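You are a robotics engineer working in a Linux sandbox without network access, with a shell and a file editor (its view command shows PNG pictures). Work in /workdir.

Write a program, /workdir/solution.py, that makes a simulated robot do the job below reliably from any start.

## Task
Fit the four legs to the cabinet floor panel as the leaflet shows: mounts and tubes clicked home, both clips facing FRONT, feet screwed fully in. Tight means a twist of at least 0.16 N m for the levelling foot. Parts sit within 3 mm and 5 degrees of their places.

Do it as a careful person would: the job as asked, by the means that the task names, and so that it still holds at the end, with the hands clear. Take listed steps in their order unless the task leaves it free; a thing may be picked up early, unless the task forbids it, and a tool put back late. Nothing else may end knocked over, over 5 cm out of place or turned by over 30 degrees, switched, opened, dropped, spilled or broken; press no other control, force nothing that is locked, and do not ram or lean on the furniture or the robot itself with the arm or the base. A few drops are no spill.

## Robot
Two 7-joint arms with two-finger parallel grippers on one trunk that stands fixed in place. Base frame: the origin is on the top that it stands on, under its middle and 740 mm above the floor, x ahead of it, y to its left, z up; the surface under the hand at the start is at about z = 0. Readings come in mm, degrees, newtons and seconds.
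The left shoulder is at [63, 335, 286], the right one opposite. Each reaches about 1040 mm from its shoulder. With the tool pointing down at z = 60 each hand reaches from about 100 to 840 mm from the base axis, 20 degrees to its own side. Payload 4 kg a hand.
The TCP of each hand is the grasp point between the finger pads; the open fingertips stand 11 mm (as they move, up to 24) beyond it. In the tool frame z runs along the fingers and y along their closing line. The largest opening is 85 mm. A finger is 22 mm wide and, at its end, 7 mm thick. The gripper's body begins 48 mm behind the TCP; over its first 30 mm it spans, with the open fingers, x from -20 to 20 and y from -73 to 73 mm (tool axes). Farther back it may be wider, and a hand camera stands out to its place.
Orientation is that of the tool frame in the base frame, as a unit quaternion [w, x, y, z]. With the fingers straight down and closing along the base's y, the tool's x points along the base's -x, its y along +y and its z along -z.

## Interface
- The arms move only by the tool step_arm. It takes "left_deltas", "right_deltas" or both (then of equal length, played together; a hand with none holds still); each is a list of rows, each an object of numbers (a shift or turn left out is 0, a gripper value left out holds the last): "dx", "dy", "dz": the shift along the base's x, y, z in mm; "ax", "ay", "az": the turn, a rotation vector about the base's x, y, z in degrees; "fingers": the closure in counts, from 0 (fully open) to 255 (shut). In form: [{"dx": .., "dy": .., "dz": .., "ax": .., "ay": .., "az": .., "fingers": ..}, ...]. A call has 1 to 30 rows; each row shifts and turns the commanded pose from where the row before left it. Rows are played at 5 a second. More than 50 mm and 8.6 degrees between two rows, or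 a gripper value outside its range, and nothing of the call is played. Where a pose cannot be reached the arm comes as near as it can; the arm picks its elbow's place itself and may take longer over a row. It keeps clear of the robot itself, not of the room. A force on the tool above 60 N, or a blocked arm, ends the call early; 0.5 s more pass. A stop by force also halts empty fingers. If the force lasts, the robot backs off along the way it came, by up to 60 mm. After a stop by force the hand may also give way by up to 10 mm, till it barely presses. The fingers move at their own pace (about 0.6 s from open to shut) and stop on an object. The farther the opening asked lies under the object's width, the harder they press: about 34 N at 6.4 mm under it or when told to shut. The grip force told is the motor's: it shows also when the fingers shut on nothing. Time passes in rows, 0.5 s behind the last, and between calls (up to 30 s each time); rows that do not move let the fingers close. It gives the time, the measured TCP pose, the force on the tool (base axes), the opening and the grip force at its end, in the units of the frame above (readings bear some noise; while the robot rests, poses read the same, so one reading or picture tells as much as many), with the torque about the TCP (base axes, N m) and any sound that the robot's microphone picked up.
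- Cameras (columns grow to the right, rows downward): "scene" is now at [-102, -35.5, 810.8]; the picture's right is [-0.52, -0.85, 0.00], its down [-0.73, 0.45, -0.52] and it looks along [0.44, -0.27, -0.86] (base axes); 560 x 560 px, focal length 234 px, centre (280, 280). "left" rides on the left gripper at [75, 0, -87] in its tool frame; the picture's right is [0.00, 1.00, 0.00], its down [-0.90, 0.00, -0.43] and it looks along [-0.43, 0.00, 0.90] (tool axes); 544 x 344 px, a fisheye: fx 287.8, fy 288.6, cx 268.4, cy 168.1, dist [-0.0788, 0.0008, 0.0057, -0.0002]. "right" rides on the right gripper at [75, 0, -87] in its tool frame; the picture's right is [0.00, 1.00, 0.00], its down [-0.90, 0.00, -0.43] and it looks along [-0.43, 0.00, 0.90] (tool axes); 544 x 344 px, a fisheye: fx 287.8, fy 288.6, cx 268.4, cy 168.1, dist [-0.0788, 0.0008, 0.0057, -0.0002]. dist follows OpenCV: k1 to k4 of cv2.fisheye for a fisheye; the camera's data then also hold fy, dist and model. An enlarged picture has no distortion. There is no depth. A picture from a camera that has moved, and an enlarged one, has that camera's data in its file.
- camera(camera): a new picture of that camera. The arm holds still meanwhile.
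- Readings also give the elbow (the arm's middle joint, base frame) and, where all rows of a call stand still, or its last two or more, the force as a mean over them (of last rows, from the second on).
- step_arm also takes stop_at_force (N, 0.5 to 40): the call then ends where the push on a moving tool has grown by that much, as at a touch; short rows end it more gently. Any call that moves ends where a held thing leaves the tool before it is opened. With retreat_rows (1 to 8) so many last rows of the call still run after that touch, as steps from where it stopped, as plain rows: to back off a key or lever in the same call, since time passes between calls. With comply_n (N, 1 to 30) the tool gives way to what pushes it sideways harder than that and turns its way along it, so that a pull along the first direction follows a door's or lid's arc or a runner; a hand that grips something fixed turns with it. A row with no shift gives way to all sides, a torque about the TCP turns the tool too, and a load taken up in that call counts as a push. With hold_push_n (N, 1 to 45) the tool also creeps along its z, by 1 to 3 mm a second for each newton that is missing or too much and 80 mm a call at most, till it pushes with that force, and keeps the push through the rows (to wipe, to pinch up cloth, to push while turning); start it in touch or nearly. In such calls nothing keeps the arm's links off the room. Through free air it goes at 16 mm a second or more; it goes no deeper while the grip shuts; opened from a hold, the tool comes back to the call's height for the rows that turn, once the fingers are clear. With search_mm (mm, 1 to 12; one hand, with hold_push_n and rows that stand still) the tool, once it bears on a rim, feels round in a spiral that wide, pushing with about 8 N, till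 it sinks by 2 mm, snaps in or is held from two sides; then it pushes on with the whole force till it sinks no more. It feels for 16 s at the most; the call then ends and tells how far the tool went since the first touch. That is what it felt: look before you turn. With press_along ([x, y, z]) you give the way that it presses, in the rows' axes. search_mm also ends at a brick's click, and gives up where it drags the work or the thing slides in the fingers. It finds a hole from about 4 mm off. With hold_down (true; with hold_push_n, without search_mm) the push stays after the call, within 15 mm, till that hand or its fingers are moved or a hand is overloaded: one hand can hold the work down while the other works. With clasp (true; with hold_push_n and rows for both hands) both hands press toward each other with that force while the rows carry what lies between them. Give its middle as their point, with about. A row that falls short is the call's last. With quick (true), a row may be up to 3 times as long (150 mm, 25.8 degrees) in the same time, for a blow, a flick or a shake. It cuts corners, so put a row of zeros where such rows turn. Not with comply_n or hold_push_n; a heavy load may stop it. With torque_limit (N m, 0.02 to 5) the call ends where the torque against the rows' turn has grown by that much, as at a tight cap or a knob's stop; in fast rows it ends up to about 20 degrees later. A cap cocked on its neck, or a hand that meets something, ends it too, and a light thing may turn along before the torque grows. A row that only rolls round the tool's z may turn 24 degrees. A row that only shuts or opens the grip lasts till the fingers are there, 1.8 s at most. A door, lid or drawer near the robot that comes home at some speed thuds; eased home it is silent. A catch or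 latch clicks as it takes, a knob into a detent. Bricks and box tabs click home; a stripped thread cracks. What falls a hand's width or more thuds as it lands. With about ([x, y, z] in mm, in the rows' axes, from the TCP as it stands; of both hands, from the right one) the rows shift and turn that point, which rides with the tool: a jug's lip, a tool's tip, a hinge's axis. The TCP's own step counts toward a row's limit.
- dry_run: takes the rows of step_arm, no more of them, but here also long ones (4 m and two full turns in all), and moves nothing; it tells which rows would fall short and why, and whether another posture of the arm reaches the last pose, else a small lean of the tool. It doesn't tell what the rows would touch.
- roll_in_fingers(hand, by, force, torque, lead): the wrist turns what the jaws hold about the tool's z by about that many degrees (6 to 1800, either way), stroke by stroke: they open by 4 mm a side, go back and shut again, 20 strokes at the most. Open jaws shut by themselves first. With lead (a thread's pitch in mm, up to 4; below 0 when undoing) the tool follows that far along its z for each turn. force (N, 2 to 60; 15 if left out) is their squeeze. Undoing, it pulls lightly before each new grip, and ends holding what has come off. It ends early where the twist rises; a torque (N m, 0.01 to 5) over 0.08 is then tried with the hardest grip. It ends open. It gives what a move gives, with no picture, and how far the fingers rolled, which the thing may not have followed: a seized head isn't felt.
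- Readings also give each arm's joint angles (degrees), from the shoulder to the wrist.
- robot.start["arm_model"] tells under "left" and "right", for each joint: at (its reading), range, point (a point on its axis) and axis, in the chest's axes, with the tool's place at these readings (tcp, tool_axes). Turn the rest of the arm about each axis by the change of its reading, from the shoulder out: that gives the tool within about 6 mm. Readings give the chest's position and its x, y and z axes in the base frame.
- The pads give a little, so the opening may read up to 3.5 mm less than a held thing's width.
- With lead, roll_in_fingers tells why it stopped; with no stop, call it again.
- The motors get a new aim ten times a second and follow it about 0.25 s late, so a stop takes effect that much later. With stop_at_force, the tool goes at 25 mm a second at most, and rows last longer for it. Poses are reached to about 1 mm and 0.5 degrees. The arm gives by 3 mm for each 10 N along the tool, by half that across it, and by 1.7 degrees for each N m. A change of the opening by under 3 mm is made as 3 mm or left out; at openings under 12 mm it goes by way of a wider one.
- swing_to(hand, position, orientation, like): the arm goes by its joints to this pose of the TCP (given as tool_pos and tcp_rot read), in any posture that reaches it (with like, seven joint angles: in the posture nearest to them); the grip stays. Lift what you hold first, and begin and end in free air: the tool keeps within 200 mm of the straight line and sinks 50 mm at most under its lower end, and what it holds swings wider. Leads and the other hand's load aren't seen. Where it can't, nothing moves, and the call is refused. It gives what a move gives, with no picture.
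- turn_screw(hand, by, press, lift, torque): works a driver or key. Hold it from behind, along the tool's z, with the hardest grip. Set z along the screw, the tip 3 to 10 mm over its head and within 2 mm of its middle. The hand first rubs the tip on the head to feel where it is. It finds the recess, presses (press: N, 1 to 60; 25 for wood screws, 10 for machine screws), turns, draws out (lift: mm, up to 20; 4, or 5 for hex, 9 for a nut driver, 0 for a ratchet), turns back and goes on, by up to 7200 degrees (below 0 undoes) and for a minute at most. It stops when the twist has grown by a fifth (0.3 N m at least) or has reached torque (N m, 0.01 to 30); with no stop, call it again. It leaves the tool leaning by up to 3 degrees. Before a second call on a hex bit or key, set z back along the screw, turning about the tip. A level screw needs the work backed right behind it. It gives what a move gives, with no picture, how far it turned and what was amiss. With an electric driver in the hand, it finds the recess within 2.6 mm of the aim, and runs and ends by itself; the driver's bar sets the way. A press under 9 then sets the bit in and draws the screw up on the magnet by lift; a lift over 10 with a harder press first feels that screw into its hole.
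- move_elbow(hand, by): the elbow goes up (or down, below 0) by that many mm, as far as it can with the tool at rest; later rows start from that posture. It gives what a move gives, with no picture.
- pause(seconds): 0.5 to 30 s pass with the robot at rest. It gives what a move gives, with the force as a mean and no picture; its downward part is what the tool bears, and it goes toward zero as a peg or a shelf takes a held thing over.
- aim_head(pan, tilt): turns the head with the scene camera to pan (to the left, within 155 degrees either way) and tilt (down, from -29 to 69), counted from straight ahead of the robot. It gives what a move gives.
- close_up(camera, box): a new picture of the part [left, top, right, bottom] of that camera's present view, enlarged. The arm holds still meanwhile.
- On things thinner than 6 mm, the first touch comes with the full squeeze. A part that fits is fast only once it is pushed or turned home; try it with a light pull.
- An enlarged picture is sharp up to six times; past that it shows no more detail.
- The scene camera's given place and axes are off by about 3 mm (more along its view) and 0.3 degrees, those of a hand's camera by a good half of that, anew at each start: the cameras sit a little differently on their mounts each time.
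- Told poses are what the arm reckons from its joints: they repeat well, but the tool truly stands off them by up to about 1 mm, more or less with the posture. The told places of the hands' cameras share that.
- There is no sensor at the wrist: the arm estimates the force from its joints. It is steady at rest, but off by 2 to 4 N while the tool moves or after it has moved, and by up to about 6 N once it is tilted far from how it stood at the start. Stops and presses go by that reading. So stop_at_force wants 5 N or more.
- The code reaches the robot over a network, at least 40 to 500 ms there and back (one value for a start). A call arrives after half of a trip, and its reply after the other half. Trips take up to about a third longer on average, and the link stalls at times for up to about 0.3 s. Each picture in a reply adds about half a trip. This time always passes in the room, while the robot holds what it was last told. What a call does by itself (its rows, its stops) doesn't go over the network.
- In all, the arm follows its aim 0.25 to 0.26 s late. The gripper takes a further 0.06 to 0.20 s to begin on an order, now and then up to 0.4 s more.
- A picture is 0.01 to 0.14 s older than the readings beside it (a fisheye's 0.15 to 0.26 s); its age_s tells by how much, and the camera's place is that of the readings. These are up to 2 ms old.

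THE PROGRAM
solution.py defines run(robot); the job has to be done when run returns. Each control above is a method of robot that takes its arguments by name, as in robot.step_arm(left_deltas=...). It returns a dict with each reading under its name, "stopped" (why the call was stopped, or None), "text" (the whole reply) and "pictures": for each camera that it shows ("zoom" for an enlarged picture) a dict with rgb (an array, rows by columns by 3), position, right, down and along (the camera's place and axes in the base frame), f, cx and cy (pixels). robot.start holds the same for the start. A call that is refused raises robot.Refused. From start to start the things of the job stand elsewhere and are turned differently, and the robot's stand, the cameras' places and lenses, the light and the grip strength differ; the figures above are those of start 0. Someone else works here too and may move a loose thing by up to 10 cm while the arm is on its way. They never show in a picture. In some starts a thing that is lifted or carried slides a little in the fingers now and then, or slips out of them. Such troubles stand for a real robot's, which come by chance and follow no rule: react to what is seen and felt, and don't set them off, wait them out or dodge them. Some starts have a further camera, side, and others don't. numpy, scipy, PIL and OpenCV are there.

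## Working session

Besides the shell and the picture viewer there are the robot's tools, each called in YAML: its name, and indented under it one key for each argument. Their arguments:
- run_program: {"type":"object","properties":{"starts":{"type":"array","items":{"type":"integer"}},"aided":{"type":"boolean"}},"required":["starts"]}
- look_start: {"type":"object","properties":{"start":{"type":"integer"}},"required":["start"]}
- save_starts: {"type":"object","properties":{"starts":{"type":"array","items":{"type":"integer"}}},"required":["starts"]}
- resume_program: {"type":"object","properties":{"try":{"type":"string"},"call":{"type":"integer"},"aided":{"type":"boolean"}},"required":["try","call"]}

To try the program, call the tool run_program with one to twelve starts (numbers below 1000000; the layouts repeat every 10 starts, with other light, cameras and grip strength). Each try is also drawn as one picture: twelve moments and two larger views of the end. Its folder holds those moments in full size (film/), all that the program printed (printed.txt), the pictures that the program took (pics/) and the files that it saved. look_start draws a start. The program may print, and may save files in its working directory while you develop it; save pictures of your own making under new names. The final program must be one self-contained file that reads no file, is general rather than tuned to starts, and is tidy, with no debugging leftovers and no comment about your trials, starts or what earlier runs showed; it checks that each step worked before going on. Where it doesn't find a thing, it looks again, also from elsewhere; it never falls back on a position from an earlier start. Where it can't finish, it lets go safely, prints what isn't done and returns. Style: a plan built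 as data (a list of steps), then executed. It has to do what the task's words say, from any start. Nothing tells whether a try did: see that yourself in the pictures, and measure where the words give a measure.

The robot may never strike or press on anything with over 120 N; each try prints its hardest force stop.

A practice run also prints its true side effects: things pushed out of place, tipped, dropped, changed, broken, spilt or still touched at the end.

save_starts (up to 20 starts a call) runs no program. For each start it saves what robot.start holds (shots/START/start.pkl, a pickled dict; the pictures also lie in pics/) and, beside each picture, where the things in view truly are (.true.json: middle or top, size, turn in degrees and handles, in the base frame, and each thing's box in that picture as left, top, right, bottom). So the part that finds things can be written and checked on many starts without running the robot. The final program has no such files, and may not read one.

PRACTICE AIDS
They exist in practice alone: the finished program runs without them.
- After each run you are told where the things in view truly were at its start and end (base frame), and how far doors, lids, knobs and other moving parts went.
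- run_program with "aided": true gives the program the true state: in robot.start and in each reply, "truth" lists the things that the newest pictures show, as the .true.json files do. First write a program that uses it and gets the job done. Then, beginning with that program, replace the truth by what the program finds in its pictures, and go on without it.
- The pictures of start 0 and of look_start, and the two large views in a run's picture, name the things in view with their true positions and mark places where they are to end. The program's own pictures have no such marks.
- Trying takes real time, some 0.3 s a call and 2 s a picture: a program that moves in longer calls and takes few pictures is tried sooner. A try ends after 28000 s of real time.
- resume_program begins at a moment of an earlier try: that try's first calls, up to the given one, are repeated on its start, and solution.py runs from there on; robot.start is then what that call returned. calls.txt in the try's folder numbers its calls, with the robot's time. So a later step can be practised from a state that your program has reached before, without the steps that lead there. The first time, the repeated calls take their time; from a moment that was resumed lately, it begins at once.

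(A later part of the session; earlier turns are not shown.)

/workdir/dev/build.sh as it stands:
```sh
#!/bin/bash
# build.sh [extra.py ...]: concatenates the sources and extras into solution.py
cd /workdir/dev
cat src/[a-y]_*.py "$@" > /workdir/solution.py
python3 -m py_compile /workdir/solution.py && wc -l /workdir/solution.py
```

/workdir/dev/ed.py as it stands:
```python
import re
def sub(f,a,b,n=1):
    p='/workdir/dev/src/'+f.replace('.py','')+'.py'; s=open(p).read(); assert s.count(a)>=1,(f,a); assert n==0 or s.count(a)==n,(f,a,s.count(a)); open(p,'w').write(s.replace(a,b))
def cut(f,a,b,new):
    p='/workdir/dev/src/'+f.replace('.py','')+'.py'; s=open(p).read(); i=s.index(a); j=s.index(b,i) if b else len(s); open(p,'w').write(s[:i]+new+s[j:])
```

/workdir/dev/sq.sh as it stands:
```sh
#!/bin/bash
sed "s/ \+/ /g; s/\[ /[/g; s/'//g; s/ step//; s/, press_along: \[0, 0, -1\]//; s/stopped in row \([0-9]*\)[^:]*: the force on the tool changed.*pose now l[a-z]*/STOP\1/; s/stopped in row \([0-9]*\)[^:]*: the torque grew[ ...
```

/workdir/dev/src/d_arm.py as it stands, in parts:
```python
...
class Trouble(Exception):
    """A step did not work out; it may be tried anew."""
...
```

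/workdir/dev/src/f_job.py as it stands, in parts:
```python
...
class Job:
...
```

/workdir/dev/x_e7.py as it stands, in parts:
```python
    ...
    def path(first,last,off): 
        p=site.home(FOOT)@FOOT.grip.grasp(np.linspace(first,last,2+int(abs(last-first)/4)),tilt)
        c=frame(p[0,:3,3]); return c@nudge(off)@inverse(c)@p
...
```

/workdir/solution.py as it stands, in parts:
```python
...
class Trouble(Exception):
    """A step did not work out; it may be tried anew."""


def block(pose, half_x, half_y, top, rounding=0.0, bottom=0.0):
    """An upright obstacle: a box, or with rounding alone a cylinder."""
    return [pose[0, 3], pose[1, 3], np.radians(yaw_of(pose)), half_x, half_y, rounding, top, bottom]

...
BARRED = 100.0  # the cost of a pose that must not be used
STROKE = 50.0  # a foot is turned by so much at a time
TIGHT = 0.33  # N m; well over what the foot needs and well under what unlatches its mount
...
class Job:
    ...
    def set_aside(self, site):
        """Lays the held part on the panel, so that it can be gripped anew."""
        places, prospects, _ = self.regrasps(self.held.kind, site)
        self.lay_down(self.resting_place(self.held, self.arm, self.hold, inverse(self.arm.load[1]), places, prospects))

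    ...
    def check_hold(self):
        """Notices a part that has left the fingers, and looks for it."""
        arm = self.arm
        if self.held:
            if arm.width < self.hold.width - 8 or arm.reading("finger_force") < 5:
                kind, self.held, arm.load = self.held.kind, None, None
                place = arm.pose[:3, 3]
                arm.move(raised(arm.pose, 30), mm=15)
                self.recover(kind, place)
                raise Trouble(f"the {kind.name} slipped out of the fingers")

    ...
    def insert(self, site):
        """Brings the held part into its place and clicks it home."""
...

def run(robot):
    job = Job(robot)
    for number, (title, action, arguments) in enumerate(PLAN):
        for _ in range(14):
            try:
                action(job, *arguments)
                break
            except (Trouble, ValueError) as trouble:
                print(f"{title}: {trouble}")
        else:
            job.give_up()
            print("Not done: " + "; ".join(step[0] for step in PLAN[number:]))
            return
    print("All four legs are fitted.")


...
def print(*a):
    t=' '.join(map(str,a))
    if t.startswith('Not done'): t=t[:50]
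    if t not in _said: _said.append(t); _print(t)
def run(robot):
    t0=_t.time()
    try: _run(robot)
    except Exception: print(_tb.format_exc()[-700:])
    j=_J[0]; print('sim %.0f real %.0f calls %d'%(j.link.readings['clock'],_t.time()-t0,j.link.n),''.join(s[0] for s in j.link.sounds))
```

run_program:
  starts: [140,141,142,143,144,145,146,147,148,149,150,159]

```text
start 140: the program ran to its end; ended at 1863 s after 1013 calls; force stops 0; side effects: none; picture: runs/062_start140/film.png
truly, at the start (base frame, mm): toe kick clip middle [449.0, -89.0, 14.0], turned -73.0 degrees; toe kick clip middle [540.0, -42.0, 14.0], turned -130.0 degrees; leg mount middle [299.0, -49.0, 28.0], turned 25.0 degrees; leg tube middle [439.0, -572.0, 55.0], turned -91.0 degrees; levelling foot middle [570.0, -625.0, 22.0], turned -86.0 degrees; leg mount middle [266.0, 24.0, 28.0], turned 25.0 degrees; leg tube middle [359.0, -570.0, 55.0], turned -91.0 degrees; levelling foot middle [20.0, -577.0, 22.0], turned 55.0 degrees; leg mount middle [195.0, -96.0, 28.0], turned 25.0 degrees; leg tube middle [279.0, -569.0, 55.0], turned -91.0 degrees; levelling foot middle [277.0, -649.0, 30.0], turned -91.0 degrees; leg mount middle [162.0, -24.0, 28.0], turned 25.0 degrees; leg tube middle [199.0, -567.0, 55.0], turned -91.0 degrees; levelling foot middle [108.0, -489.0, 22.0], turned -23.0 degrees; cup hinge middle [481.0, 188.0, 42.0], turned -93.0 degrees; palm sander switch middle [848.0, 132.0, 223.0], turned to -0.0 degrees (shut 0.0, open 50.0)
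truly, at the end (base frame, mm): toe kick clip middle [242.0, -426.0, 62.0], turned -90.0 degrees; toe kick clip middle [242.0, -236.0, 62.0], turned -90.0 degrees; leg mount middle [407.0, -236.0, 28.0], turned -91.0 degrees; leg tube middle [407.0, -426.0, 73.0], turned -92.0 degrees; levelling foot middle [407.0, -236.0, 119.0], turned -45.0 degrees; leg mount middle [407.0, -426.0, 28.0], turned -90.0 degrees; leg tube middle [246.0, -426.0, 73.0], turned 178.0 degrees; levelling foot middle [246.0, -426.0, 119.0], turned 128.0 degrees; leg mount middle [246.0, -426.0, 28.0], turned 90.0 degrees; leg tube middle [407.0, -236.0, 73.0], turned -3.0 degrees; levelling foot middle [407.0, -426.0, 119.0], turned -48.0 degrees; leg mount middle [246.0, -236.0, 28.0], turned 90.0 degrees; leg tube middle [246.0, -236.0, 73.0], turned -2.0 degrees; levelling foot middle [246.0, -236.0, 119.0], turned 80.0 degrees; leaflet middle [604.0, 553.0, 133.0], turned -90.0 degrees; drilled block middle [318.0, -609.0, 15.0], turned -91.0 degrees
truly, parts that move: palm sander switch turns from 0 (shut) to 50 (open) degrees: -0 at the start, -0 to -0 on the way, -0 at the end
slide the front left clip on: the clip did not go home
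slide the front right clip on: the clip did not go home
All four legs are fitted.
sim 1863 real 1187 calls 1013 ssssssssps

start 141: the program ran to its end; ended at 2112 s after 1020 calls; force stops 0; side effects: none; picture: runs/062_start141/film.png
truly, at the start (base frame, mm): toe kick clip middle [443.0, 50.0, 14.0], turned -88.0 degrees; toe kick clip middle [567.0, 95.0, 14.0], turned -99.0 degrees; leg mount middle [338.0, 97.0, 28.0], turned 32.0 degrees; leg tube middle [479.0, -389.0, 55.0], turned -85.0 degrees; levelling foot middle [568.0, -456.0, 22.0], turned 107.0 degrees; leg mount middle [296.0, 165.0, 28.0], turned 32.0 degrees; leg tube middle [399.0, -397.0, 55.0], turned -85.0 degrees; levelling foot middle [407.0, -476.0, 30.0], turned -85.0 degrees; leg mount middle [241.0, 37.0, 28.0], turned 32.0 degrees; leg tube middle [320.0, -404.0, 55.0], turned -85.0 degrees; levelling foot middle [327.0, -484.0, 30.0], turned -85.0 degrees; leg mount middle [199.0, 106.0, 28.0], turned 32.0 degrees; leg tube middle [240.0, -412.0, 55.0], turned -85.0 degrees; levelling foot middle [124.0, -470.0, 22.0], turned 44.0 degrees; leaflet middle [654.0, -180.0, 133.0], turned -90.0 degrees; drilled block middle [363.0, -440.0, 15.0], turned -85.0 degrees
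truly, at the end (base frame, mm): toe kick clip middle [292.0, -84.0, 62.0], turned -90.0 degrees; toe kick clip middle [292.0, -274.0, 62.0], turned -90.0 degrees; leg mount middle [297.0, -274.0, 28.0], turned -91.0 degrees; leg tube middle [457.0, -274.0, 73.0], turned -92.0 degrees; levelling foot middle [457.0, -84.0, 119.0], turned 151.0 degrees; leg mount middle [457.0, -274.0, 28.0], turned -90.0 degrees; leg tube middle [457.0, -84.0, 73.0], turned -2.0 degrees; levelling foot middle [297.0, -84.0, 119.0], turned -12.0 degrees; leg mount middle [297.0, -84.0, 28.0], turned -90.0 degrees; leg tube middle [297.0, -84.0, 73.0], turned -2.0 degrees; levelling foot middle [457.0, -274.0, 119.0], turned -41.0 degrees; leg mount middle [457.0, -84.0, 28.0], turned -90.0 degrees; leg tube middle [297.0, -274.0, 73.0], turned -93.0 degrees; levelling foot middle [297.0, -274.0, 119.0], turned 116.0 degrees; beaded slat middle [245.0, 388.0, 15.0], turned -89.0 degrees; beaded slat middle [315.0, 386.0, 15.0], turned -91.0 degrees
click the front right mount home: the mount slipped out of the fingers
click the front right mount home: the mount could not be gripped for fitting as it lay
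slide the front right clip on: the clip was not where it had been seen
slide the front right clip on: the clip slipped out of the fingers
slide the front right clip on: the clip did not go home
All four legs are fitted.
sim 2112 real 1348 calls 1020 ssstsssssps

start 142: the program ran to its end; ended at 2023 s after 1030 calls; force stops 0; side effects: none; picture: runs/062_start142/film.png
truly, at the start (base frame, mm): toe kick clip middle [474.0, 140.0, 14.0], turned -79.0 degrees; toe kick clip middle [538.0, 238.0, 14.0], turned -77.0 degrees; leg mount middle [376.0, 174.0, 28.0], turned -2.0 degrees; leg tube middle [456.0, -325.0, 55.0], turned -96.0 degrees; levelling foot middle [589.0, -360.0, 22.0], turned 108.0 degrees; leg mount middle [379.0, 254.0, 28.0], turned -2.0 degrees; leg tube middle [377.0, -316.0, 55.0], turned -96.0 degrees; levelling foot middle [368.0, -396.0, 30.0], turned -96.0 degrees; leg mount middle [262.0, 178.0, 28.0], turned -2.0 degrees; leg tube middle [297.0, -308.0, 55.0], turned -96.0 degrees; levelling foot middle [289.0, -387.0, 30.0], turned -96.0 degrees; leg mount middle [265.0, 258.0, 28.0], turned -2.0 degrees; leg tube middle [218.0, -300.0, 55.0], turned -96.0 degrees; levelling foot middle [209.0, -379.0, 30.0], turned -96.0 degrees; cabinet floor panel middle [370.0, -80.0, 10.0], turned -90.0 degrees; leaflet middle [642.0, -33.0, 133.0], turned -91.0 degrees
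truly, at the end (base frame, mm): toe kick clip middle [292.0, 15.0, 62.0], turned -89.0 degrees; toe kick clip middle [292.0, -175.0, 62.0], turned -90.0 degrees; leg mount middle [456.0, 16.0, 28.0], turned -90.0 degrees; leg tube middle [456.0, 16.0, 73.0], turned -91.0 degrees; levelling foot middle [457.0, -174.0, 119.0], turned 136.0 degrees; leg mount middle [297.0, 16.0, 28.0], turned -90.0 degrees; leg tube middle [457.0, -174.0, 73.0], turned -92.0 degrees; levelling foot middle [456.0, 16.0, 119.0], turned -36.0 degrees; leg mount middle [297.0, -174.0, 28.0], turned -90.0 degrees; leg tube middle [297.0, -174.0, 73.0], turned -92.0 degrees; levelling foot middle [297.0, 16.0, 119.0], turned -22.0 degrees; leg mount middle [457.0, -174.0, 28.0], turned -90.0 degrees; leg tube middle [297.0, 16.0, 73.0], turned -92.0 degrees; levelling foot middle [297.0, -174.0, 119.0], turned -81.0 degrees; beaded slat middle [245.0, 488.0, 15.0], turned -89.0 degrees; beaded slat middle [315.0, 486.0, 15.0], turned -91.0 degrees
All four legs are fitted.
sim 2023 real 1262 calls 1030 ssssssssps

start 143: the program ran to its end; ended at 1758 s after 993 calls; force stops 0; side effects: none; picture: runs/062_start143/film.png
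truly, at the start (base frame, mm): toe kick clip middle [368.0, 25.0, 14.0], turned -92.0 degrees; toe kick clip middle [479.0, 79.0, 14.0], turned -83.0 degrees; leg mount middle [260.0, 24.0, 28.0], turned 14.0 degrees; leg tube middle [439.0, -442.0, 55.0], turned -88.0 degrees; levelling foot middle [118.0, -430.0, 22.0], turned 83.0 degrees; leg mount middle [240.0, 102.0, 28.0], turned 14.0 degrees; leg tube middle [359.0, -445.0, 55.0], turned -88.0 degrees; levelling foot middle [571.0, -541.0, 22.0], turned 175.0 degrees; leg mount middle [149.0, -4.0, 28.0], turned 14.0 degrees; leg tube middle [279.0, -448.0, 55.0], turned -88.0 degrees; levelling foot middle [99.0, -525.0, 22.0], turned 123.0 degrees; leg mount middle [129.0, 73.0, 28.0], turned 14.0 degrees; leg tube middle [199.0, -450.0, 55.0], turned -88.0 degrees; levelling foot middle [425.0, -565.0, 22.0], turned -26.0 degrees; leaflet middle [604.0, -230.0, 133.0], turned -90.0 degrees; drilled block middle [320.0, -486.0, 15.0], turned -88.0 degrees
truly, at the end (base frame, mm): toe kick clip middle [242.0, -325.0, 62.0], turned -89.0 degrees; toe kick clip middle [242.0, -135.0, 62.0], turned -90.0 degrees; leg mount middle [247.0, -325.0, 28.0], turned -91.0 degrees; leg tube middle [406.0, -325.0, 73.0], turned -91.0 degrees; levelling foot middle [247.0, -325.0, 118.0], turned 141.0 degrees; leg mount middle [407.0, -135.0, 28.0], turned -90.0 degrees; leg tube middle [407.0, -135.0, 73.0], turned -2.0 degrees; levelling foot middle [406.0, -325.0, 119.0], turned -155.0 degrees; leg mount middle [406.0, -325.0, 28.0], turned -90.0 degrees; leg tube middle [247.0, -135.0, 73.0], turned -2.0 degrees; levelling foot middle [247.0, -135.0, 119.0], turned -120.0 degrees; leg mount middle [247.0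, -135.0, 28.0], turned 90.0 degrees; leg tube middle [247.0, -325.0, 73.0], turned -92.0 degrees; levelling foot middle [407.0, -135.0, 119.0], turned 32.0 degrees; beaded slat middle [265.0, 336.0, 15.0], turned -91.0 degrees; beaded slat middle [335.0, 338.0, 15.0], turned -89.0 degrees
All four legs are fitted.
sim 1758 real 1161 calls 993 ssssssssps

start 144: the program ran to its end; ended at 2108 s after 1043 calls; force stops 0; side effects: none; picture: runs/062_start144/film.png
truly, at the start (base frame, mm): toe kick clip middle [382.0, -143.0, 14.0], turned -96.0 degrees; toe kick clip middle [482.0, -86.0, 14.0], turned -99.0 degrees; leg mount middle [288.0, -128.0, 28.0], turned 4.0 degrees; leg tube middle [409.0, -622.0, 55.0], turned -93.0 degrees; levelling foot middle [404.0, -701.0, 30.0], turned -93.0 degrees; leg mount middle [282.0, -49.0, 28.0], turned 4.0 degrees; leg tube middle [329.0, -617.0, 55.0], turned -93.0 degrees; levelling foot middle [-1.0, -607.0, 22.0], turned 75.0 degrees; leg mount middle [174.0, -136.0, 28.0], turned 4.0 degrees; leg tube middle [249.0, -613.0, 55.0], turned -93.0 degrees; levelling foot middle [91.0, -638.0, 22.0], turned -178.0 degrees; leg mount middle [168.0, -57.0, 28.0], turned 4.0 degrees; leg tube middle [169.0, -608.0, 55.0], turned -93.0 degrees; levelling foot middle [18.0, -439.0, 22.0], turned -1.0 degrees; bench driver middle [837.0, -70.0, 299.0], turned 0.0 degrees; battery pack middle [830.0, 120.0, 297.0], turned -130.0 degrees
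truly, at the end (base frame, mm): toe kick clip middle [192.0, -287.0, 62.0], turned -89.0 degrees; toe kick clip middle [191.0, -476.0, 62.0], turned -92.0 degrees; leg mount middle [197.0, -286.0, 28.0], turned 90.0 degrees; leg tube middle [357.0, -476.0, 73.0], turned -92.0 degrees; levelling foot middle [357.0, -286.0, 119.0], turned -35.0 degrees; leg mount middle [357.0, -476.0, 28.0], turned -90.0 degrees; leg tube middle [357.0, -286.0, 73.0], turned -92.0 degrees; levelling foot middle [197.0, -476.0, 119.0], turned 118.0 degrees; leg mount middle [197.0, -476.0, 28.0], turned -90.0 degrees; leg tube middle [197.0, -476.0, 73.0], turned -2.0 degrees; levelling foot middle [357.0, -476.0, 119.0], turned -119.0 degrees; leg mount middle [357.0, -286.0, 28.0], turned -90.0 degrees; leg tube middle [197.0, -286.0, 73.0], turned 88.0 degrees; levelling foot middle [197.0, -286.0, 118.0], turned 132.0 degrees; leaflet middle [554.0, 503.0, 133.0], turned -90.0 degrees; drilled block middle [287.0, -655.0, 15.0], turned -93.0 degrees
slide the front left clip on: the clip did not go home
slide the front right clip on: the clip did not go home
All four legs are fitted.
sim 2108 real 1393 calls 1043 ssssssssps

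start 145: the program ran to its end; ended at 2045 s after 1023 calls; force stops 0; side effects: none; picture: runs/062_start145/film.png
truly, at the start (base frame, mm): toe kick clip middle [456.0, 72.0, 14.0], turned -113.0 degrees; toe kick clip middle [383.0, 143.0, 14.0], turned -86.0 degrees; leg mount middle [229.0, 88.0, 28.0], turned 1.0 degrees; leg tube middle [454.0, -359.0, 55.0], turned -91.0 degrees; levelling foot middle [575.0, -414.0, 22.0], turned 121.0 degrees; leg mount middle [228.0, 168.0, 28.0], turned 1.0 degrees; leg tube middle [374.0, -358.0, 55.0], turned -91.0 degrees; levelling foot middle [373.0, -480.0, 22.0], turned -106.0 degrees; leg mount middle [115.0, 87.0, 28.0], turned 1.0 degrees; leg tube middle [294.0, -356.0, 55.0], turned -91.0 degrees; levelling foot middle [138.0, -186.0, 22.0], turned 87.0 degrees; leg mount middle [114.0, 167.0, 28.0], turned 1.0 degrees; leg tube middle [214.0, -355.0, 55.0], turned -91.0 degrees; levelling foot middle [74.0, -455.0, 22.0], turned 129.0 degrees; leaflet middle [604.0, -130.0, 133.0], turned -90.0 degrees; cabinet floor panel middle [320.0, -130.0, 10.0], turned -90.0 degrees
truly, at the end (base frame, mm): toe kick clip middle [241.0, -35.0, 62.0], turned -89.0 degrees; toe kick clip middle [242.0, -225.0, 62.0], turned -90.0 degrees; leg mount middle [247.0, -35.0, 28.0], turned -90.0 degrees; leg tube middle [407.0, -225.0, 73.0], turned -92.0 degrees; levelling foot middle [247.0, -35.0, 119.0], turned 178.0 degrees; leg mount middle [407.0, -225.0, 28.0], turned -90.0 degrees; leg tube middle [247.0, -35.0, 73.0], turned -1.0 degrees; levelling foot middle [407.0, -35.0, 119.0], turned -48.0 degrees; leg mount middle [407.0, -35.0, 28.0], turned 90.0 degrees; leg tube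 middle [407.0, -35.0, 73.0], turned -2.0 degrees; levelling foot middle [247.0, -225.0, 119.0], turned 85.0 degrees; leg mount middle [247.0, -225.0, 28.0], turned 90.0 degrees; leg tube middle [247.0, -225.0, 73.0], turned -2.0 degrees; levelling foot middle [407.0, -225.0, 119.0], turned -84.0 degrees; beaded slat middle [265.0, 436.0, 15.0], turned -91.0 degrees; beaded slat middle [335.0, 438.0, 15.0], turned -89.0 degrees
slide the front right clip on: the fingers missed the clip
slide the front right clip on: the clip slipped out of the fingers
slide the front right clip on: the clip could not be gripped for fitting as it lay
All four legs are fitted.
sim 2045 real 1309 calls 1023 sssssssst

start 146: the program ran to its end; ended at 1803 s after 975 calls; force stops 0; side effects: none; picture: runs/062_start146/film.png
truly, at the start (base frame, mm): toe kick clip middle [469.0, 60.0, 14.0], turned -80.0 degrees; toe kick clip middle [498.0, 155.0, 14.0], turned -118.0 degrees; leg mount middle [357.0, 103.0, 28.0], turned 19.0 degrees; leg tube middle [495.0, -390.0, 55.0], turned -88.0 degrees; levelling foot middle [548.0, -471.0, 22.0], turned 100.0 degrees; leg mount middle [331.0, 178.0, 28.0], turned 19.0 degrees; leg tube middle [415.0, -393.0, 55.0], turned -88.0 degrees; levelling foot middle [418.0, -473.0, 30.0], turned -88.0 degrees; leg mount middle [249.0, 65.0, 28.0], turned 19.0 degrees; leg tube middle [335.0, -396.0, 55.0], turned -88.0 degrees; levelling foot middle [338.0, -476.0, 30.0], turned -88.0 degrees; leg mount middle [223.0, 141.0, 28.0], turned 19.0 degrees; leg tube middle [255.0, -399.0, 55.0], turned -88.0 degrees; levelling foot middle [77.0, -453.0, 22.0], turned 134.0 degrees; drilled board middle [290.0, 122.0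, 10.0], turned -71.0 degrees; cabinet floor panel middle [370.0, -180.0, 10.0], turned -90.0 degrees
truly, at the end (base frame, mm): toe kick clip middle [291.0, -274.0, 62.0], turned -90.0 degrees; toe kick clip middle [292.0, -83.0, 62.0], turned -90.0 degrees; leg mount middle [297.0, -84.0, 28.0], turned -90.0 degrees; leg tube middle [297.0, -84.0, 73.0], turned -2.0 degrees; levelling foot middle [297.0, -84.0, 119.0], turned 155.0 degrees; leg mount middle [296.0, -274.0, 28.0], turned -90.0 degrees; leg tube middle [456.0, -274.0, 73.0], turned -91.0 degrees; levelling foot middle [456.0, -274.0, 119.0], turned -55.0 degrees; leg mount middle [456.0, -274.0, 28.0], turned -90.0 degrees; leg tube middle [456.0, -84.0, 73.0], turned -2.0 degrees; levelling foot middle [456.0, -84.0, 118.0], turned -30.0 degrees; leg mount middle [456.0, -84.0, 28.0], turned -90.0 degrees; leg tube middle [296.0, -274.0, 73.0], turned -91.0 degrees; levelling foot middle [296.0, -274.0, 119.0], turned -137.0 degrees; beaded slat middle [245.0, 388.0, 15.0], turned -89.0 degrees; beaded slat middle [315.0, 386.0, 15.0], turned -91.0 degrees
set the back right foot in: the foot was not where it had been seen
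set the front left foot in: the foot slipped out of the fingers
All four legs are fitted.
sim 1803 real 1171 calls 975 ssssssss

start 147: the program ran to its end; ended at 2015 s after 1002 calls; force stops 0; side effects: none; picture: runs/062_start147/film.png
truly, at the start (base frame, mm): toe kick clip middle [452.0, -99.0, 14.0], turned -72.0 degrees; toe kick clip middle [459.0, -4.0, 14.0], turned -116.0 degrees; leg mount middle [345.0, -85.0, 28.0], turned 2.0 degrees; leg tube middle [449.0, -555.0, 55.0], turned -93.0 degrees; levelling foot middle [556.0, -594.0, 22.0], turned -124.0 degrees; leg mount middle [342.0, -5.0, 28.0], turned 2.0 degrees; leg tube middle [369.0, -551.0, 55.0], turned -93.0 degrees; levelling foot middle [58.0, -569.0, 22.0], turned -65.0 degrees; leg mount middle [231.0, -90.0, 28.0], turned 2.0 degrees; leg tube middle [289.0, -547.0, 55.0], turned -93.0 degrees; levelling foot middle [119.0, -655.0, 22.0], turned -158.0 degrees; leg mount middle [228.0, -10.0, 28.0], turned 2.0 degrees; leg tube middle [209.0, -543.0, 55.0], turned -93.0 degrees; levelling foot middle [79.0, -463.0, 22.0], turned 180.0 degrees; drilled board middle [286.0, -47.0, 10.0], turned -88.0 degrees; drilled block middle [327.0, -589.0, 15.0], turned -93.0 degrees
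truly, at the end (base frame, mm): toe kick clip middle [242.0, -235.0, 62.0], turned -90.0 degrees; toe kick clip middle [241.0, -425.0, 62.0], turned -90.0 degrees; leg mount middle [247.0, -425.0, 28.0], turned -90.0 degrees; leg tube middle [406.0, -425.0, 73.0], turned -92.0 degrees; levelling foot middle [406.0, -425.0, 119.0], turned -111.0 degrees; leg mount middle [406.0, -425.0, 28.0], turned -90.0 degrees; leg tube middle [406.0, -235.0, 73.0], turned -92.0 degrees; levelling foot middle [246.0, -235.0, 119.0], turned 53.0 degrees; leg mount middle [246.0, -235.0, 28.0], turned 90.0 degrees; leg tube middle [246.0, -235.0, 73.0], turned -2.0 degrees; levelling foot middle [406.0, -235.0, 119.0], turned -69.0 degrees; leg mount middle [406.0, -235.0, 28.0], turned -90.0 degrees; leg tube middle [247.0, -425.0, 73.0], turned -92.0 degrees; levelling foot middle [247.0, -425.0, 118.0], turned -123.0 degrees; leaflet middle [604.0, 553.0, 133.0], turned -90.0 degrees; drilled block middle [327.0, -589.0, 15.0], turned -93.0 degrees
click the front right mount home: the mount slipped out of the fingers
slide the front left clip on: the clip slipped out of the fingers
All four legs are fitted.
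sim 2015 real 1266 calls 1002 ssssssss

start 148: the program ran to its end; ended at 2019 s after 994 calls; force stops 0; side effects: none; picture: runs/062_start148/film.png
truly, at the start (base frame, mm): toe kick clip middle [433.0, 50.0, 14.0], turned -97.0 degrees; toe kick clip middle [592.0, 126.0, 14.0], turned -73.0 degrees; leg mount middle [312.0, 76.0, 28.0], turned 4.0 degrees; leg tube middle [490.0, -402.0, 55.0], turned -90.0 degrees; levelling foot middle [580.0, -506.0, 22.0], turned 127.0 degrees; leg mount middle [306.0, 155.0, 28.0], turned 4.0 degrees; leg tube middle [410.0, -401.0, 55.0], turned -90.0 degrees; levelling foot middle [410.0, -481.0, 30.0], turned -90.0 degrees; leg mount middle [198.0, 67.0, 28.0], turned 4.0 degrees; leg tube middle [330.0, -401.0, 55.0], turned -90.0 degrees; levelling foot middle [330.0, -481.0, 30.0], turned -90.0 degrees; leg mount middle [192.0, 147.0, 28.0], turned 4.0 degrees; leg tube middle [250.0, -401.0, 55.0], turned -90.0 degrees; levelling foot middle [169.0, -418.0, 22.0], turned -164.0 degrees; leaflet middle [654.0, -180.0, 133.0], turned -90.0 degrees; drilled block middle [370.0, -441.0, 15.0], turned -90.0 degrees
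truly, at the end (base frame, mm): toe kick clip middle [292.0, -84.0, 62.0], turned -89.0 degrees; toe kick clip middle [292.0, -274.0, 62.0], turned -90.0 degrees; leg mount middle [297.0, -274.0, 28.0], turned -90.0 degrees; leg tube middle [457.0, -84.0, 73.0], turned -92.0 degrees; levelling foot middle [457.0, -274.0, 119.0], turned 156.0 degrees; leg mount middle [457.0, -274.0, 28.0], turned -90.0 degrees; leg tube middle [457.0, -274.0, 73.0], turned -91.0 degrees; levelling foot middle [457.0, -84.0, 119.0], turned -31.0 degrees; leg mount middle [297.0, -84.0, 28.0], turned -90.0 degrees; leg tube middle [297.0, -84.0, 73.0], turned -2.0 degrees; levelling foot middle [297.0, -84.0, 119.0], turned -15.0 degrees; leg mount middle [457.0, -84.0, 28.0], turned -90.0 degrees; leg tube middle [297.0, -274.0, 73.0], turned -2.0 degrees; levelling foot middle [297.0, -274.0, 119.0], turned -120.0 degrees; beaded slat middle [245.0, 388.0, 15.0], turned -89.0 degrees; beaded slat middle [315.0, 386.0, 15.0], turned -91.0 degrees
All four legs are fitted.
sim 2019 real 1262 calls 994 ssssssssps

start 149: the program ran to its end; ended at 1974 s after 1071 calls; force stops 0; side effects: none; picture: runs/062_start149/film.png
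truly, at the start (base frame, mm): toe kick clip middle [398.0, -269.0, 14.0], turned -96.0 degrees; toe kick clip middle [464.0, -186.0, 14.0], turned -77.0 degrees; leg mount middle [238.0, -237.0, 28.0], turned -6.0 degrees; leg tube middle [390.0, -702.0, 55.0], turned -90.0 degrees; levelling foot middle [495.0, -775.0, 22.0], turned -43.0 degrees; leg mount middle [246.0, -157.0, 28.0], turned -6.0 degrees; leg tube middle [310.0, -702.0, 55.0], turned -90.0 degrees; levelling foot middle [71.0, -468.0, 22.0], turned -124.0 degrees; leg mount middle [125.0, -225.0, 28.0], turned -6.0 degrees; leg tube middle [230.0, -702.0, 55.0], turned -90.0 degrees; levelling foot middle [-3.0, -640.0, 22.0], turned -100.0 degrees; leg mount middle [133.0, -146.0, 28.0], turned -6.0 degrees; leg tube middle [150.0, -702.0, 55.0], turned -90.0 degrees; levelling foot middle [31.0, -772.0, 22.0], turned 102.0 degrees; battery pack middle [830.0, 20.0, 297.0], turned -130.0 degrees; cup hinge middle [431.0, 38.0, 42.0], turned -93.0 degrees
truly, at the end (base frame, mm): toe kick clip middle [190.0, -575.0, 62.0], turned -90.0 degrees; toe kick clip middle [192.0, -385.0, 62.0], turned -90.0 degrees; leg mount middle [356.0, -576.0, 28.0], turned -91.0 degrees; leg tube middle [356.0, -386.0, 73.0], turned -2.0 degrees; levelling foot middle [196.0, -575.0, 119.0], turned -60.0 degrees; leg mount middle [356.0, -386.0, 28.0], turned -90.0 degrees; leg tube middle [197.0, -385.0, 73.0], turned -2.0 degrees; levelling foot middle [197.0, -385.0, 119.0], turned -62.0 degrees; leg mount middle [197.0, -385.0, 28.0], turned -91.0 degrees; leg tube middle [356.0, -576.0, 73.0], turned -93.0 degrees; levelling foot middle [356.0, -386.0, 119.0], turned -12.0 degrees; leg mount middle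 [196.0, -575.0, 28.0], turned -90.0 degrees; leg tube middle [196.0, -575.0, 73.0], turned -2.0 degrees; levelling foot middle [356.0, -576.0, 119.0], turned 159.0 degrees; drilled block middle [270.0, -742.0, 15.0], turned -90.0 degrees; leaflet middle [554.0, 403.0, 133.0], turned -90.0 degrees
screw the back right foot tight: the foot is not tight yet
All four legs are fitted.
sim 1974 real 1285 calls 1071 ssssssssps

start 150: the program ran to its end; ended at 1785 s after 979 calls; force stops 0; side effects: none; picture: runs/062_start150/film.png
truly, at the start (base frame, mm): toe kick clip middle [449.0, -89.0, 14.0], turned -73.0 degrees; toe kick clip middle [540.0, -42.0, 14.0], turned -130.0 degrees; leg mount middle [299.0, -49.0, 28.0], turned 25.0 degrees; leg tube middle [439.0, -572.0, 55.0], turned -91.0 degrees; levelling foot middle [570.0, -625.0, 22.0], turned -86.0 degrees; leg mount middle [266.0, 24.0, 28.0], turned 25.0 degrees; leg tube middle [359.0, -570.0, 55.0], turned -91.0 degrees; levelling foot middle [20.0, -577.0, 22.0], turned 55.0 degrees; leg mount middle [195.0, -96.0, 28.0], turned 25.0 degrees; leg tube middle [279.0, -569.0, 55.0], turned -91.0 degrees; levelling foot middle [277.0, -649.0, 30.0], turned -91.0 degrees; leg mount middle [162.0, -24.0, 28.0], turned 25.0 degrees; leg tube middle [199.0, -567.0, 55.0], turned -91.0 degrees; levelling foot middle [108.0, -489.0, 22.0], turned -23.0 degrees; drilled board middle [231.0, -36.0, 10.0], turned -65.0 degrees; drilled block middle [318.0, -609.0, 15.0], turned -91.0 degrees
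truly, at the end (base frame, mm): toe kick clip middle [241.0, -426.0, 62.0], turned -90.0 degrees; toe kick clip middle [241.0, -236.0, 62.0], turned -89.0 degrees; leg mount middle [246.0, -426.0, 28.0], turned -90.0 degrees; leg tube middle [406.0, -426.0, 73.0], turned -91.0 degrees; levelling foot middle [406.0, -236.0, 119.0], turned -43.0 degrees; leg mount middle [406.0, -426.0, 28.0], turned -90.0 degrees; leg tube middle [246.0, -236.0, 73.0], turned 89.0 degrees; levelling foot middle [246.0, -426.0, 119.0], turned 127.0 degrees; leg mount middle [246.0, -236.0, 28.0], turned 91.0 degrees; leg tube middle [406.0, -236.0, 73.0], turned -92.0 degrees; levelling foot middle [406.0, -426.0, 119.0], turned -47.0 degrees; leg mount middle [406.0, -236.0, 28.0], turned -90.0 degrees; leg tube middle [246.0, -426.0, 73.0], turned -92.0 degrees; levelling foot middle [246.0, -236.0, 119.0], turned 81.0 degrees; leaflet middle [604.0, 553.0, 133.0], turned -90.0 degrees; drilled block middle [318.0, -609.0, 15.0], turned -91.0 degrees
slide the front right clip on: the clip did not go home
All four legs are fitted.
sim 1785 real 1150 calls 979 ssssssss

start 159: the program ran to its end; ended at 1766 s after 945 calls; force stops 0; side effects: none; picture: runs/062_start159/film.png
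truly, at the start (base frame, mm): toe kick clip middle [398.0, -269.0, 14.0], turned -96.0 degrees; toe kick clip middle [464.0, -186.0, 14.0], turned -77.0 degrees; leg mount middle [238.0, -237.0, 28.0], turned -6.0 degrees; leg tube middle [390.0, -702.0, 55.0], turned -90.0 degrees; levelling foot middle [495.0, -775.0, 22.0], turned -43.0 degrees; leg mount middle [246.0, -157.0, 28.0], turned -6.0 degrees; leg tube middle [310.0, -702.0, 55.0], turned -90.0 degrees; levelling foot middle [71.0, -468.0, 22.0], turned -124.0 degrees; leg mount middle [125.0, -225.0, 28.0], turned -6.0 degrees; leg tube middle [230.0, -702.0, 55.0], turned -90.0 degrees; levelling foot middle [-4.0, -640.0, 22.0], turned -100.0 degrees; leg mount middle [133.0, -146.0, 28.0], turned -6.0 degrees; leg tube middle [150.0, -702.0, 55.0], turned -90.0 degrees; levelling foot middle [31.0, -772.0, 22.0], turned 102.0 degrees; cup hinge middle [431.0, 38.0, 42.0], turned -93.0 degrees; battery pack middle [830.0, 20.0, 297.0], turned -130.0 degrees
truly, at the end (base frame, mm): toe kick clip middle [191.0, -575.0, 62.0], turned -89.0 degrees; toe kick clip middle [191.0, -385.0, 62.0], turned -90.0 degrees; leg mount middle [356.0, -575.0, 28.0], turned -91.0 degrees; leg tube middle [356.0, -575.0, 73.0], turned -93.0 degrees; levelling foot middle [357.0, -386.0, 118.0], turned -15.0 degrees; leg mount middle [357.0, -386.0, 28.0], turned -91.0 degrees; leg tube middle [357.0, -386.0, 73.0], turned -3.0 degrees; levelling foot middle [196.0, -385.0, 119.0], turned -65.0 degrees; leg mount middle [196.0, -385.0, 28.0], turned -91.0 degrees; leg tube middle [196.0, -575.0, 73.0], turned -2.0 degrees; levelling foot middle [196.0, -575.0, 119.0], turned -56.0 degrees; leg mount middle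 [196.0, -575.0, 28.0], turned -90.0 degrees; leg tube middle [196.0, -385.0, 73.0], turned -2.0 degrees; levelling foot middle [356.0, -575.0, 119.0], turned 160.0 degrees; leaflet middle [554.0, 403.0, 133.0], turned -90.0 degrees; drilled block middle [270.0, -742.0, 15.0], turned -90.0 degrees
All four legs are fitted.
sim 1766 real 1158 calls 945 ssssssssps
```

```bash
cd /workdir; f(){ sed 's/ J [-0-9 ]*/ /; s/np.float64//; s/stopped in row \([0-9]*\).*heard/STOP\1 heard/; s/stopped in row \([0-9]*\) (.*hand): .*/STOP\1 /' | dev/sq.sh 170; }; for d in runs/062_start*; do echo -n "${d:9}: "; grep -E "tighten True" $d/log.txt | awk '{printf "%s ", $NF}'; echo; grep -E "heard: pop" $d/log.txt | f; done; echo; echo clip slides; for d in runs/06[12]_start*; do awk '/=====/{c=/slide the/} c&&/stop_at_f.: 15/{print}' $d/log.txt | f | awk -v d=${d:14} '{print d,$0}' | sed 's/{[^}]*}//; s/ w .*STOP/ STOP/; s/ w [0-9. ]*$//' ; done | grep -E "STOP" | awk '{z=$8+0; if (z>88) print}' | cut -c1-150
```

```text
start140: 1086 1084 1084 1084 
 833.1 #439 r 30 {hold_push: 8, torque_li: 0.17} [405.4 -235.1 146.8 7.8 -0.4 -0.5] F [0.5 -0.2 -2.6] T [0.09, 0.1, 0.09] w 52.1 43 STOP9 heard: pop 
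start141: 1084 1085 1081 1085 
2082.8 #1007 r 30 {hold_push: 8, torque_li: 0.14} [296.8 -273.2 147.9 9.5 -0.6 -0.2] F [-0.9 0. -1. ] T [0.06, -0.34, -0.08] w 51.7 32 STOP27 heard: pop 
start142: 1084 1086 1082 1083 
1476.5 #763 r 1 [296.4 16.7 150.5 25.4 0.1 -0.1] F [-0.7 0.5 1.4] T [-0.04, -0.03, 0.04] w 52.0 18 heard: pop 
start143: 1084 1084 1084 1084 
1663.7 #962 l 5 {hold_push: 8, comply_n: 2} [245.6 -324.9 148.9 24.2 -0.2 0.2] F [-0.2 3.1 8.2] T [-0.07, 0.18, -0.12] w 51.6 42 heard: pop 
start144: 1084 1086 1086 1087 
1656.6 #834 l 30 {hold_push: 8, torque_li: (0.29)} [197.8 -285.3 148.5 12.6 7. -0.3] F [0.1 -0.7 7.8] T [0.22, 0.04, -0.02] w 51.1 37 heard: pop 
start145: 1080 1086 1083 1084 
start146: 1082 1082 1099 1083 
start147: 1086 1085 1086 1085 
start148: 1084 1082 1080 1084 
1492.0 #749 r 1 [297.3 -84.1 151.5 25.3 0.4 -0. ] F [-0.7 -1.4 1.2] T [0.24, 0.1, 0.13] w 50.9 17 heard: pop 
start149: 1086 1085 1082 1085 
1133.9 #610 r 30 {hold_push: 8, torque_li: (0.45)} [357. -575.6 146.9 8.8 0.2 0.7] F [-1.4 -2.9 9.2] T [0.96, 0.21, 0.02] w 51.7 40 heard: pop 
start150: 1085 1084 1083 1084 
start159: 1084 1084 1085 1084 
1084.7 #578 r 30 {hold_push: 8, torque_li: 0.2} [356.3 -575.1 146.4 10.2 0.1 1. ] F [1.7 -0.4 -0.5] T [-0.11, 0.38, 0.19] w 51.5 44 STOP5 heard: pop 

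clip slides
30  472.0 #212 l 28  [246.9 -236.9 119.8 1.5 -0.9 -0.5] F [-0.1 1.4 -3.2] T [-0.26, -0.14, -0.06] STOP14 heard: pop 
37  411.2 #216 l 27  [245.4 -235.4 119.5 0.7 -0.6 0.5] F [-0.8 -0.5 -1.1] T [0.16, -0.06, -0.06] STOP13 
39  522.2 #243 r 28  [195.3 -576. 124. -0.2 -8.5 0.6] F [-0.3 1.1 -0.9] T [-0.17, 0.05, 0.0] STOP11 
140  405.3 #208 l 27  [243.4 -236.3 121.6 0.9 -8.4 0.3] F [0.2 -0.4 1.3] T [0.26, -0.09, -0.07] STOP13 
140  418.9 #215 l 28  [243.4 -235.9 120.4 0.3 -6.5 0.6] F [0.2 -0.2 0.1] T [0.11, -0.05, -0.04] STOP14 
140  477.4 #241 r 27  [249.9 -425.2 122.1 0.6 13.6 -0.4] F [1.9 -2.4 -2.8] T [0.38, 0.32, -0.22] STOP11 
141  666.5 #281 l 27  [296.1 -276.9 120.4 1.1 -1.2 0.7] F [0. 1.3 0.8] T [0.02, -0.16, -0.09] STOP13 
144  464.7 #220 l 27  [197.2 -284.9 121.9 15.8 6.2 -0.3] F [-0.5 1.2 1.6] T [0.15, -0.07, -0.09] STOP14 
144  479.7 #228 l 27  [199.6 -284.9 121.8 15.8 10.9 -0.3] F [1. 0.4 1.3] T [0.0, 0.04, 0.02] STOP13 
144  546.8 #258 r 27  [201.7 -473.2 121.8 15.3 22.3 -0.3] F [0.1 -1.5 -0.7] T [0.06, 0.17, -0.4] STOP11 
144  560.5 #265 r 27  [202.7 -473.8 121. 15.6 24.7 -0.2] F [0.2 0.3 0. ] T [0.05, 0.23, -0.28] STOP11 
150  472.6 #240 r 27  [250. -426.7 123.2 0.7 13.4 -0.3] F [0.8 1.2 1.2] T [-0.49, 0.08, -0.11] STOP11 
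```

```bash
cd /workdir/dev; cat > /tmp/e.py <<'E'
import sys; sys.path.insert(0,'/workdir/dev')
from ed import *
sub('d_arm','''    """A step did not work out; it may be tried anew."""

''','''    """A step did not work out; it may be tried anew."""


FAULTS = (Trouble, ValueError, LookupError, StopIteration, cv2.error)  # also those of a search that comes up empty

''')
sub('f_job','''            except (Trouble, ValueError) as trouble:
                print(f"{title}: {trouble}")''','''            except FAULTS as fault:
                print(f"{title}: {fault}")''')
sub('f_job','''        if self.held:
            with suppress(Trouble):
                self.set_aside(self.world.sites["back left"])
        with suppress(Trouble):''','''        if self.held:
            with suppress(*FAULTS):
                self.set_aside(self.world.sites["back left"])
        with suppress(*FAULTS):''')
sub('f_job','''        for _ in range(14):
            try:''','''        for _ in range(ATTEMPTS):
            try:''')
sub('f_job','''STROKE = 50.0''','''ATTEMPTS = 14  # at each step of the plan
STROKE = 50.0''')
sub('f_job','''def run(robot):
''','''def run(robot):
    """Works through the plan; a step that fails says why and is begun anew."""
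''')
E
python3 /tmp/e.py; ./build.sh; cp -r src src_062; awk 'length>120{print FILENAME":"FNR}' ../solution.py; grep -nE "open\(|pickle|truth|import |sleep|#" ../solution.py | cut -c1-150; tail -32 ../solution.py
```

```text
1995 /workdir/solution.py
5:from contextlib import suppress
6:from functools import lru_cache
7:from itertools import chain, product
8:from operator import itemgetter
10:import cv2
11:import numpy as np
12:from scipy.optimize import least_squares, linear_sum_assignment
13:from scipy.spatial.transform import Rotation
15:# ---------------------------------------------------------------- geometry
127:# ---------------------------------------------------------------- shapes of the things
129:GREY, WARM, BLUE = range(3)  # picture channels: brightness, wood against grey, white against wood
131:# The panel's frame lies on its top, amid the holes, with FRONT toward -x.
418:SIDE_GRIP = Grip((0, 0, 59), 0, 34, 56)  # on a tube, between clip and foot
423:# ---------------------------------------------------------------- seeing
687:    if kind is TUBE and abs(best[0][2, 2]) < 0.7:  # a lying tube's outline hardly tells its ends apart
807:# ---------------------------------------------------------------- moving
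816:FAULTS = (Trouble, ValueError, LookupError, StopIteration, cv2.error)  # also those of a search that comes up empty
872:        self.culprits = frame()  # where the hands were at the last pop
903:        self.neighbour = block(frame(self.shoulder * [1, -1, 1]), 0, 0, 800, 85, 210)  # the other, parked arm
907:        self.load = None  # shape and pose, in the tool's frame, of what the fingers hold
1108:# ---------------------------------------------------------------- what is where
1110:LYING = 28.0  # about the height of a lying part's middle
1111:LEVEL = [3, 3, 0.01, 0.01, 0.01, 8]  # spread of a fit that may only shift and turn on the table
1260:# ---------------------------------------------------------------- the job
1262:TILTS = (0, 7, -7, 14, -14, 22, -22, 30, -30, 38, -38, 45, -45, 52, -52)  # of a hand that fits a part
1263:ALL_TILTS = tuple(np.arange(-180, 180, 7.5))  # of a hand that turns a part over
1264:SPOTS = [(0, 0), (-80, 0), (0, 95), (0, -95)]  # free places on the panel
1265:ABOVE = 60.0  # the hand looks at a part from this far over its grasp
1266:BARRED = 100.0  # the cost of a pose that must not be used
1267:ATTEMPTS = 14  # at each step of the plan
1268:STROKE = 50.0  # a foot is turned by so much at a time
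1269:TIGHT = 0.33  # N m; well over what the foot needs and well under what unlatches its mount
1305:        self.arm, self.held, self.hold = self.arms[0], None, None  # the working arm, its part and its grip
1307:    # ------------------------------------------------------------ travelling
1358:    # ------------------------------------------------------------ finding
1483:    # ------------------------------------------------------------ choosing grasps
1546:    # ------------------------------------------------------------ picking and setting down
1704:    # ------------------------------------------------------------ fitting
1858:    # ------------------------------------------------------------ screwing
        with suppress(*FAULTS):
            if self.held:
                self.arm.move(raised(self.arm.pose, -self.arm.pose[2, 3]), mm=4, stop_at_force=6)
                self.let_go(ABOVE)
            self.clear_away()


PLAN = ([("find the panel and the parts", Job.survey, ())]
        + [(f"calibrate the {name} hand's camera", Job.calibrate, (name,)) for name in ("left", "right")]
        + [(f"click the {name} mount home", Job.fit_part, (MOUNT, name)) for name in SITES]
        + [(f"click the {name} tube home", Job.fit_part, (TUBE, name)) for name in SITES]
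        + [(f"slide the {name} clip on", Job.fit_part, (CLIP, name)) for name in SITES if name.startswith("front")]
        + [step for name in SITES for step in ((f"set the {name} foot in", Job.fit_part, (FOOT, name)),
                                               (f"screw the {name} foot tight", Job.screw, (name,)))]
        + [("take the hands away", Job.clear_away, ())])


def run(robot):
    """Works through the plan; a step that fails says why and is begun anew."""
    job = Job(robot)
    for number, (title, action, arguments) in enumerate(PLAN):
        for _ in range(ATTEMPTS):
            try:
                action(job, *arguments)
                break
            except FAULTS as fault:
                print(f"{title}: {fault}")
        else:
            job.give_up()
            print("Not done: " + "; ".join(step[0] for step in PLAN[number:]))
            return
    print("All four legs are fitted.")
```

```bash
cd /workdir/dev; cat > x_fail.py <<'E'

ATTEMPTS = 2
def _never(self, site): raise Trouble("forced fault")
Job.sight_site = _never
E
./build.sh x_fail.py
```

```text
1999 /workdir/solution.py
```

run_program:
  starts: [3]
  aided: true

```text
start 3: the program ran to its end; ended at 155 s after 64 calls; force stops 0; side effects: none; picture: runs/063_start3/film.png
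truly, at the start (base frame, mm): toe kick clip middle [368.0, 25.0, 14.0], turned -92.0 degrees; toe kick clip middle [479.0, 79.0, 14.0], turned -83.0 degrees; leg mount middle [260.0, 24.0, 28.0], turned 14.0 degrees; leg tube middle [439.0, -442.0, 55.0], turned -88.0 degrees; levelling foot middle [118.0, -430.0, 22.0], turned 83.0 degrees; leg mount middle [240.0, 102.0, 28.0], turned 14.0 degrees; leg tube middle [359.0, -445.0, 55.0], turned -88.0 degrees; levelling foot middle [571.0, -541.0, 22.0], turned 175.0 degrees; leg mount middle [149.0, -4.0, 28.0], turned 14.0 degrees; leg tube middle [279.0, -448.0, 55.0], turned -88.0 degrees; levelling foot middle [99.0, -525.0, 22.0], turned 123.0 degrees; leg mount middle [129.0, 73.0, 28.0], turned 14.0 degrees; leg tube middle [199.0, -450.0, 55.0], turned -88.0 degrees; levelling foot middle [425.0, -565.0, 22.0], turned -26.0 degrees; drilled block middle [320.0, -486.0, 15.0], turned -88.0 degrees; drilled board middle [195.0, 49.0, 10.0], turned -76.0 degrees
truly, at the end (base frame, mm): toe kick clip middle [368.0, 25.0, 14.0], turned -92.0 degrees; toe kick clip middle [479.0, 79.0, 14.0], turned -83.0 degrees; leg mount middle [260.0, 24.0, 28.0], turned 14.0 degrees; leg tube middle [439.0, -442.0, 55.0], turned -88.0 degrees; levelling foot middle [118.0, -430.0, 22.0], turned 83.0 degrees; leg mount middle [322.0, -233.0, 38.0], turned -120.0 degrees; leg tube middle [359.0, -445.0, 55.0], turned -88.0 degrees; levelling foot middle [571.0, -541.0, 22.0], turned 175.0 degrees; leg mount middle [149.0, -4.0, 28.0], turned 14.0 degrees; leg tube middle [279.0, -448.0, 55.0], turned -88.0 degrees; levelling foot middle [99.0, -525.0, 22.0], turned 123.0 degrees; leg mount middle [129.0, 73.0, 28.0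], turned 14.0 degrees; leg tube middle [199.0, -450.0, 55.0], turned -88.0 degrees; levelling foot middle [425.0, -565.0, 22.0], turned -26.0 degrees; beaded slat middle [265.0, 336.0, 15.0], turned -91.0 degrees; beaded slat middle [335.0, 338.0, 15.0], turned -89.0 degrees
click the back left mount home: forced fault
click the back left mount home: forced fault
Not done: click the back left mount home; click the back right mount home; click the front left mount home; click the front right mount home; click the back left tube home; click the back right tube home; click the front left tube home; click the front right tube home; slide the front left clip on; slide the front right clip on; set the back left foot in; screw the back left foot tight; set the back right foot in; screw the back right foot tight; set the front left foot in; screw the front left foot tight; set the front right foot in; screw the front right foot tight; take the hands away
```

```bash
cd /workdir/dev; ./build.sh; md5sum ../solution.py; grep -c "forced fault\|log.txt" ../solution.py
```

```text
1995 /workdir/solution.py
e473f5e80e2a3fe1d5641c83ba0471c7  ../solution.py
0
```

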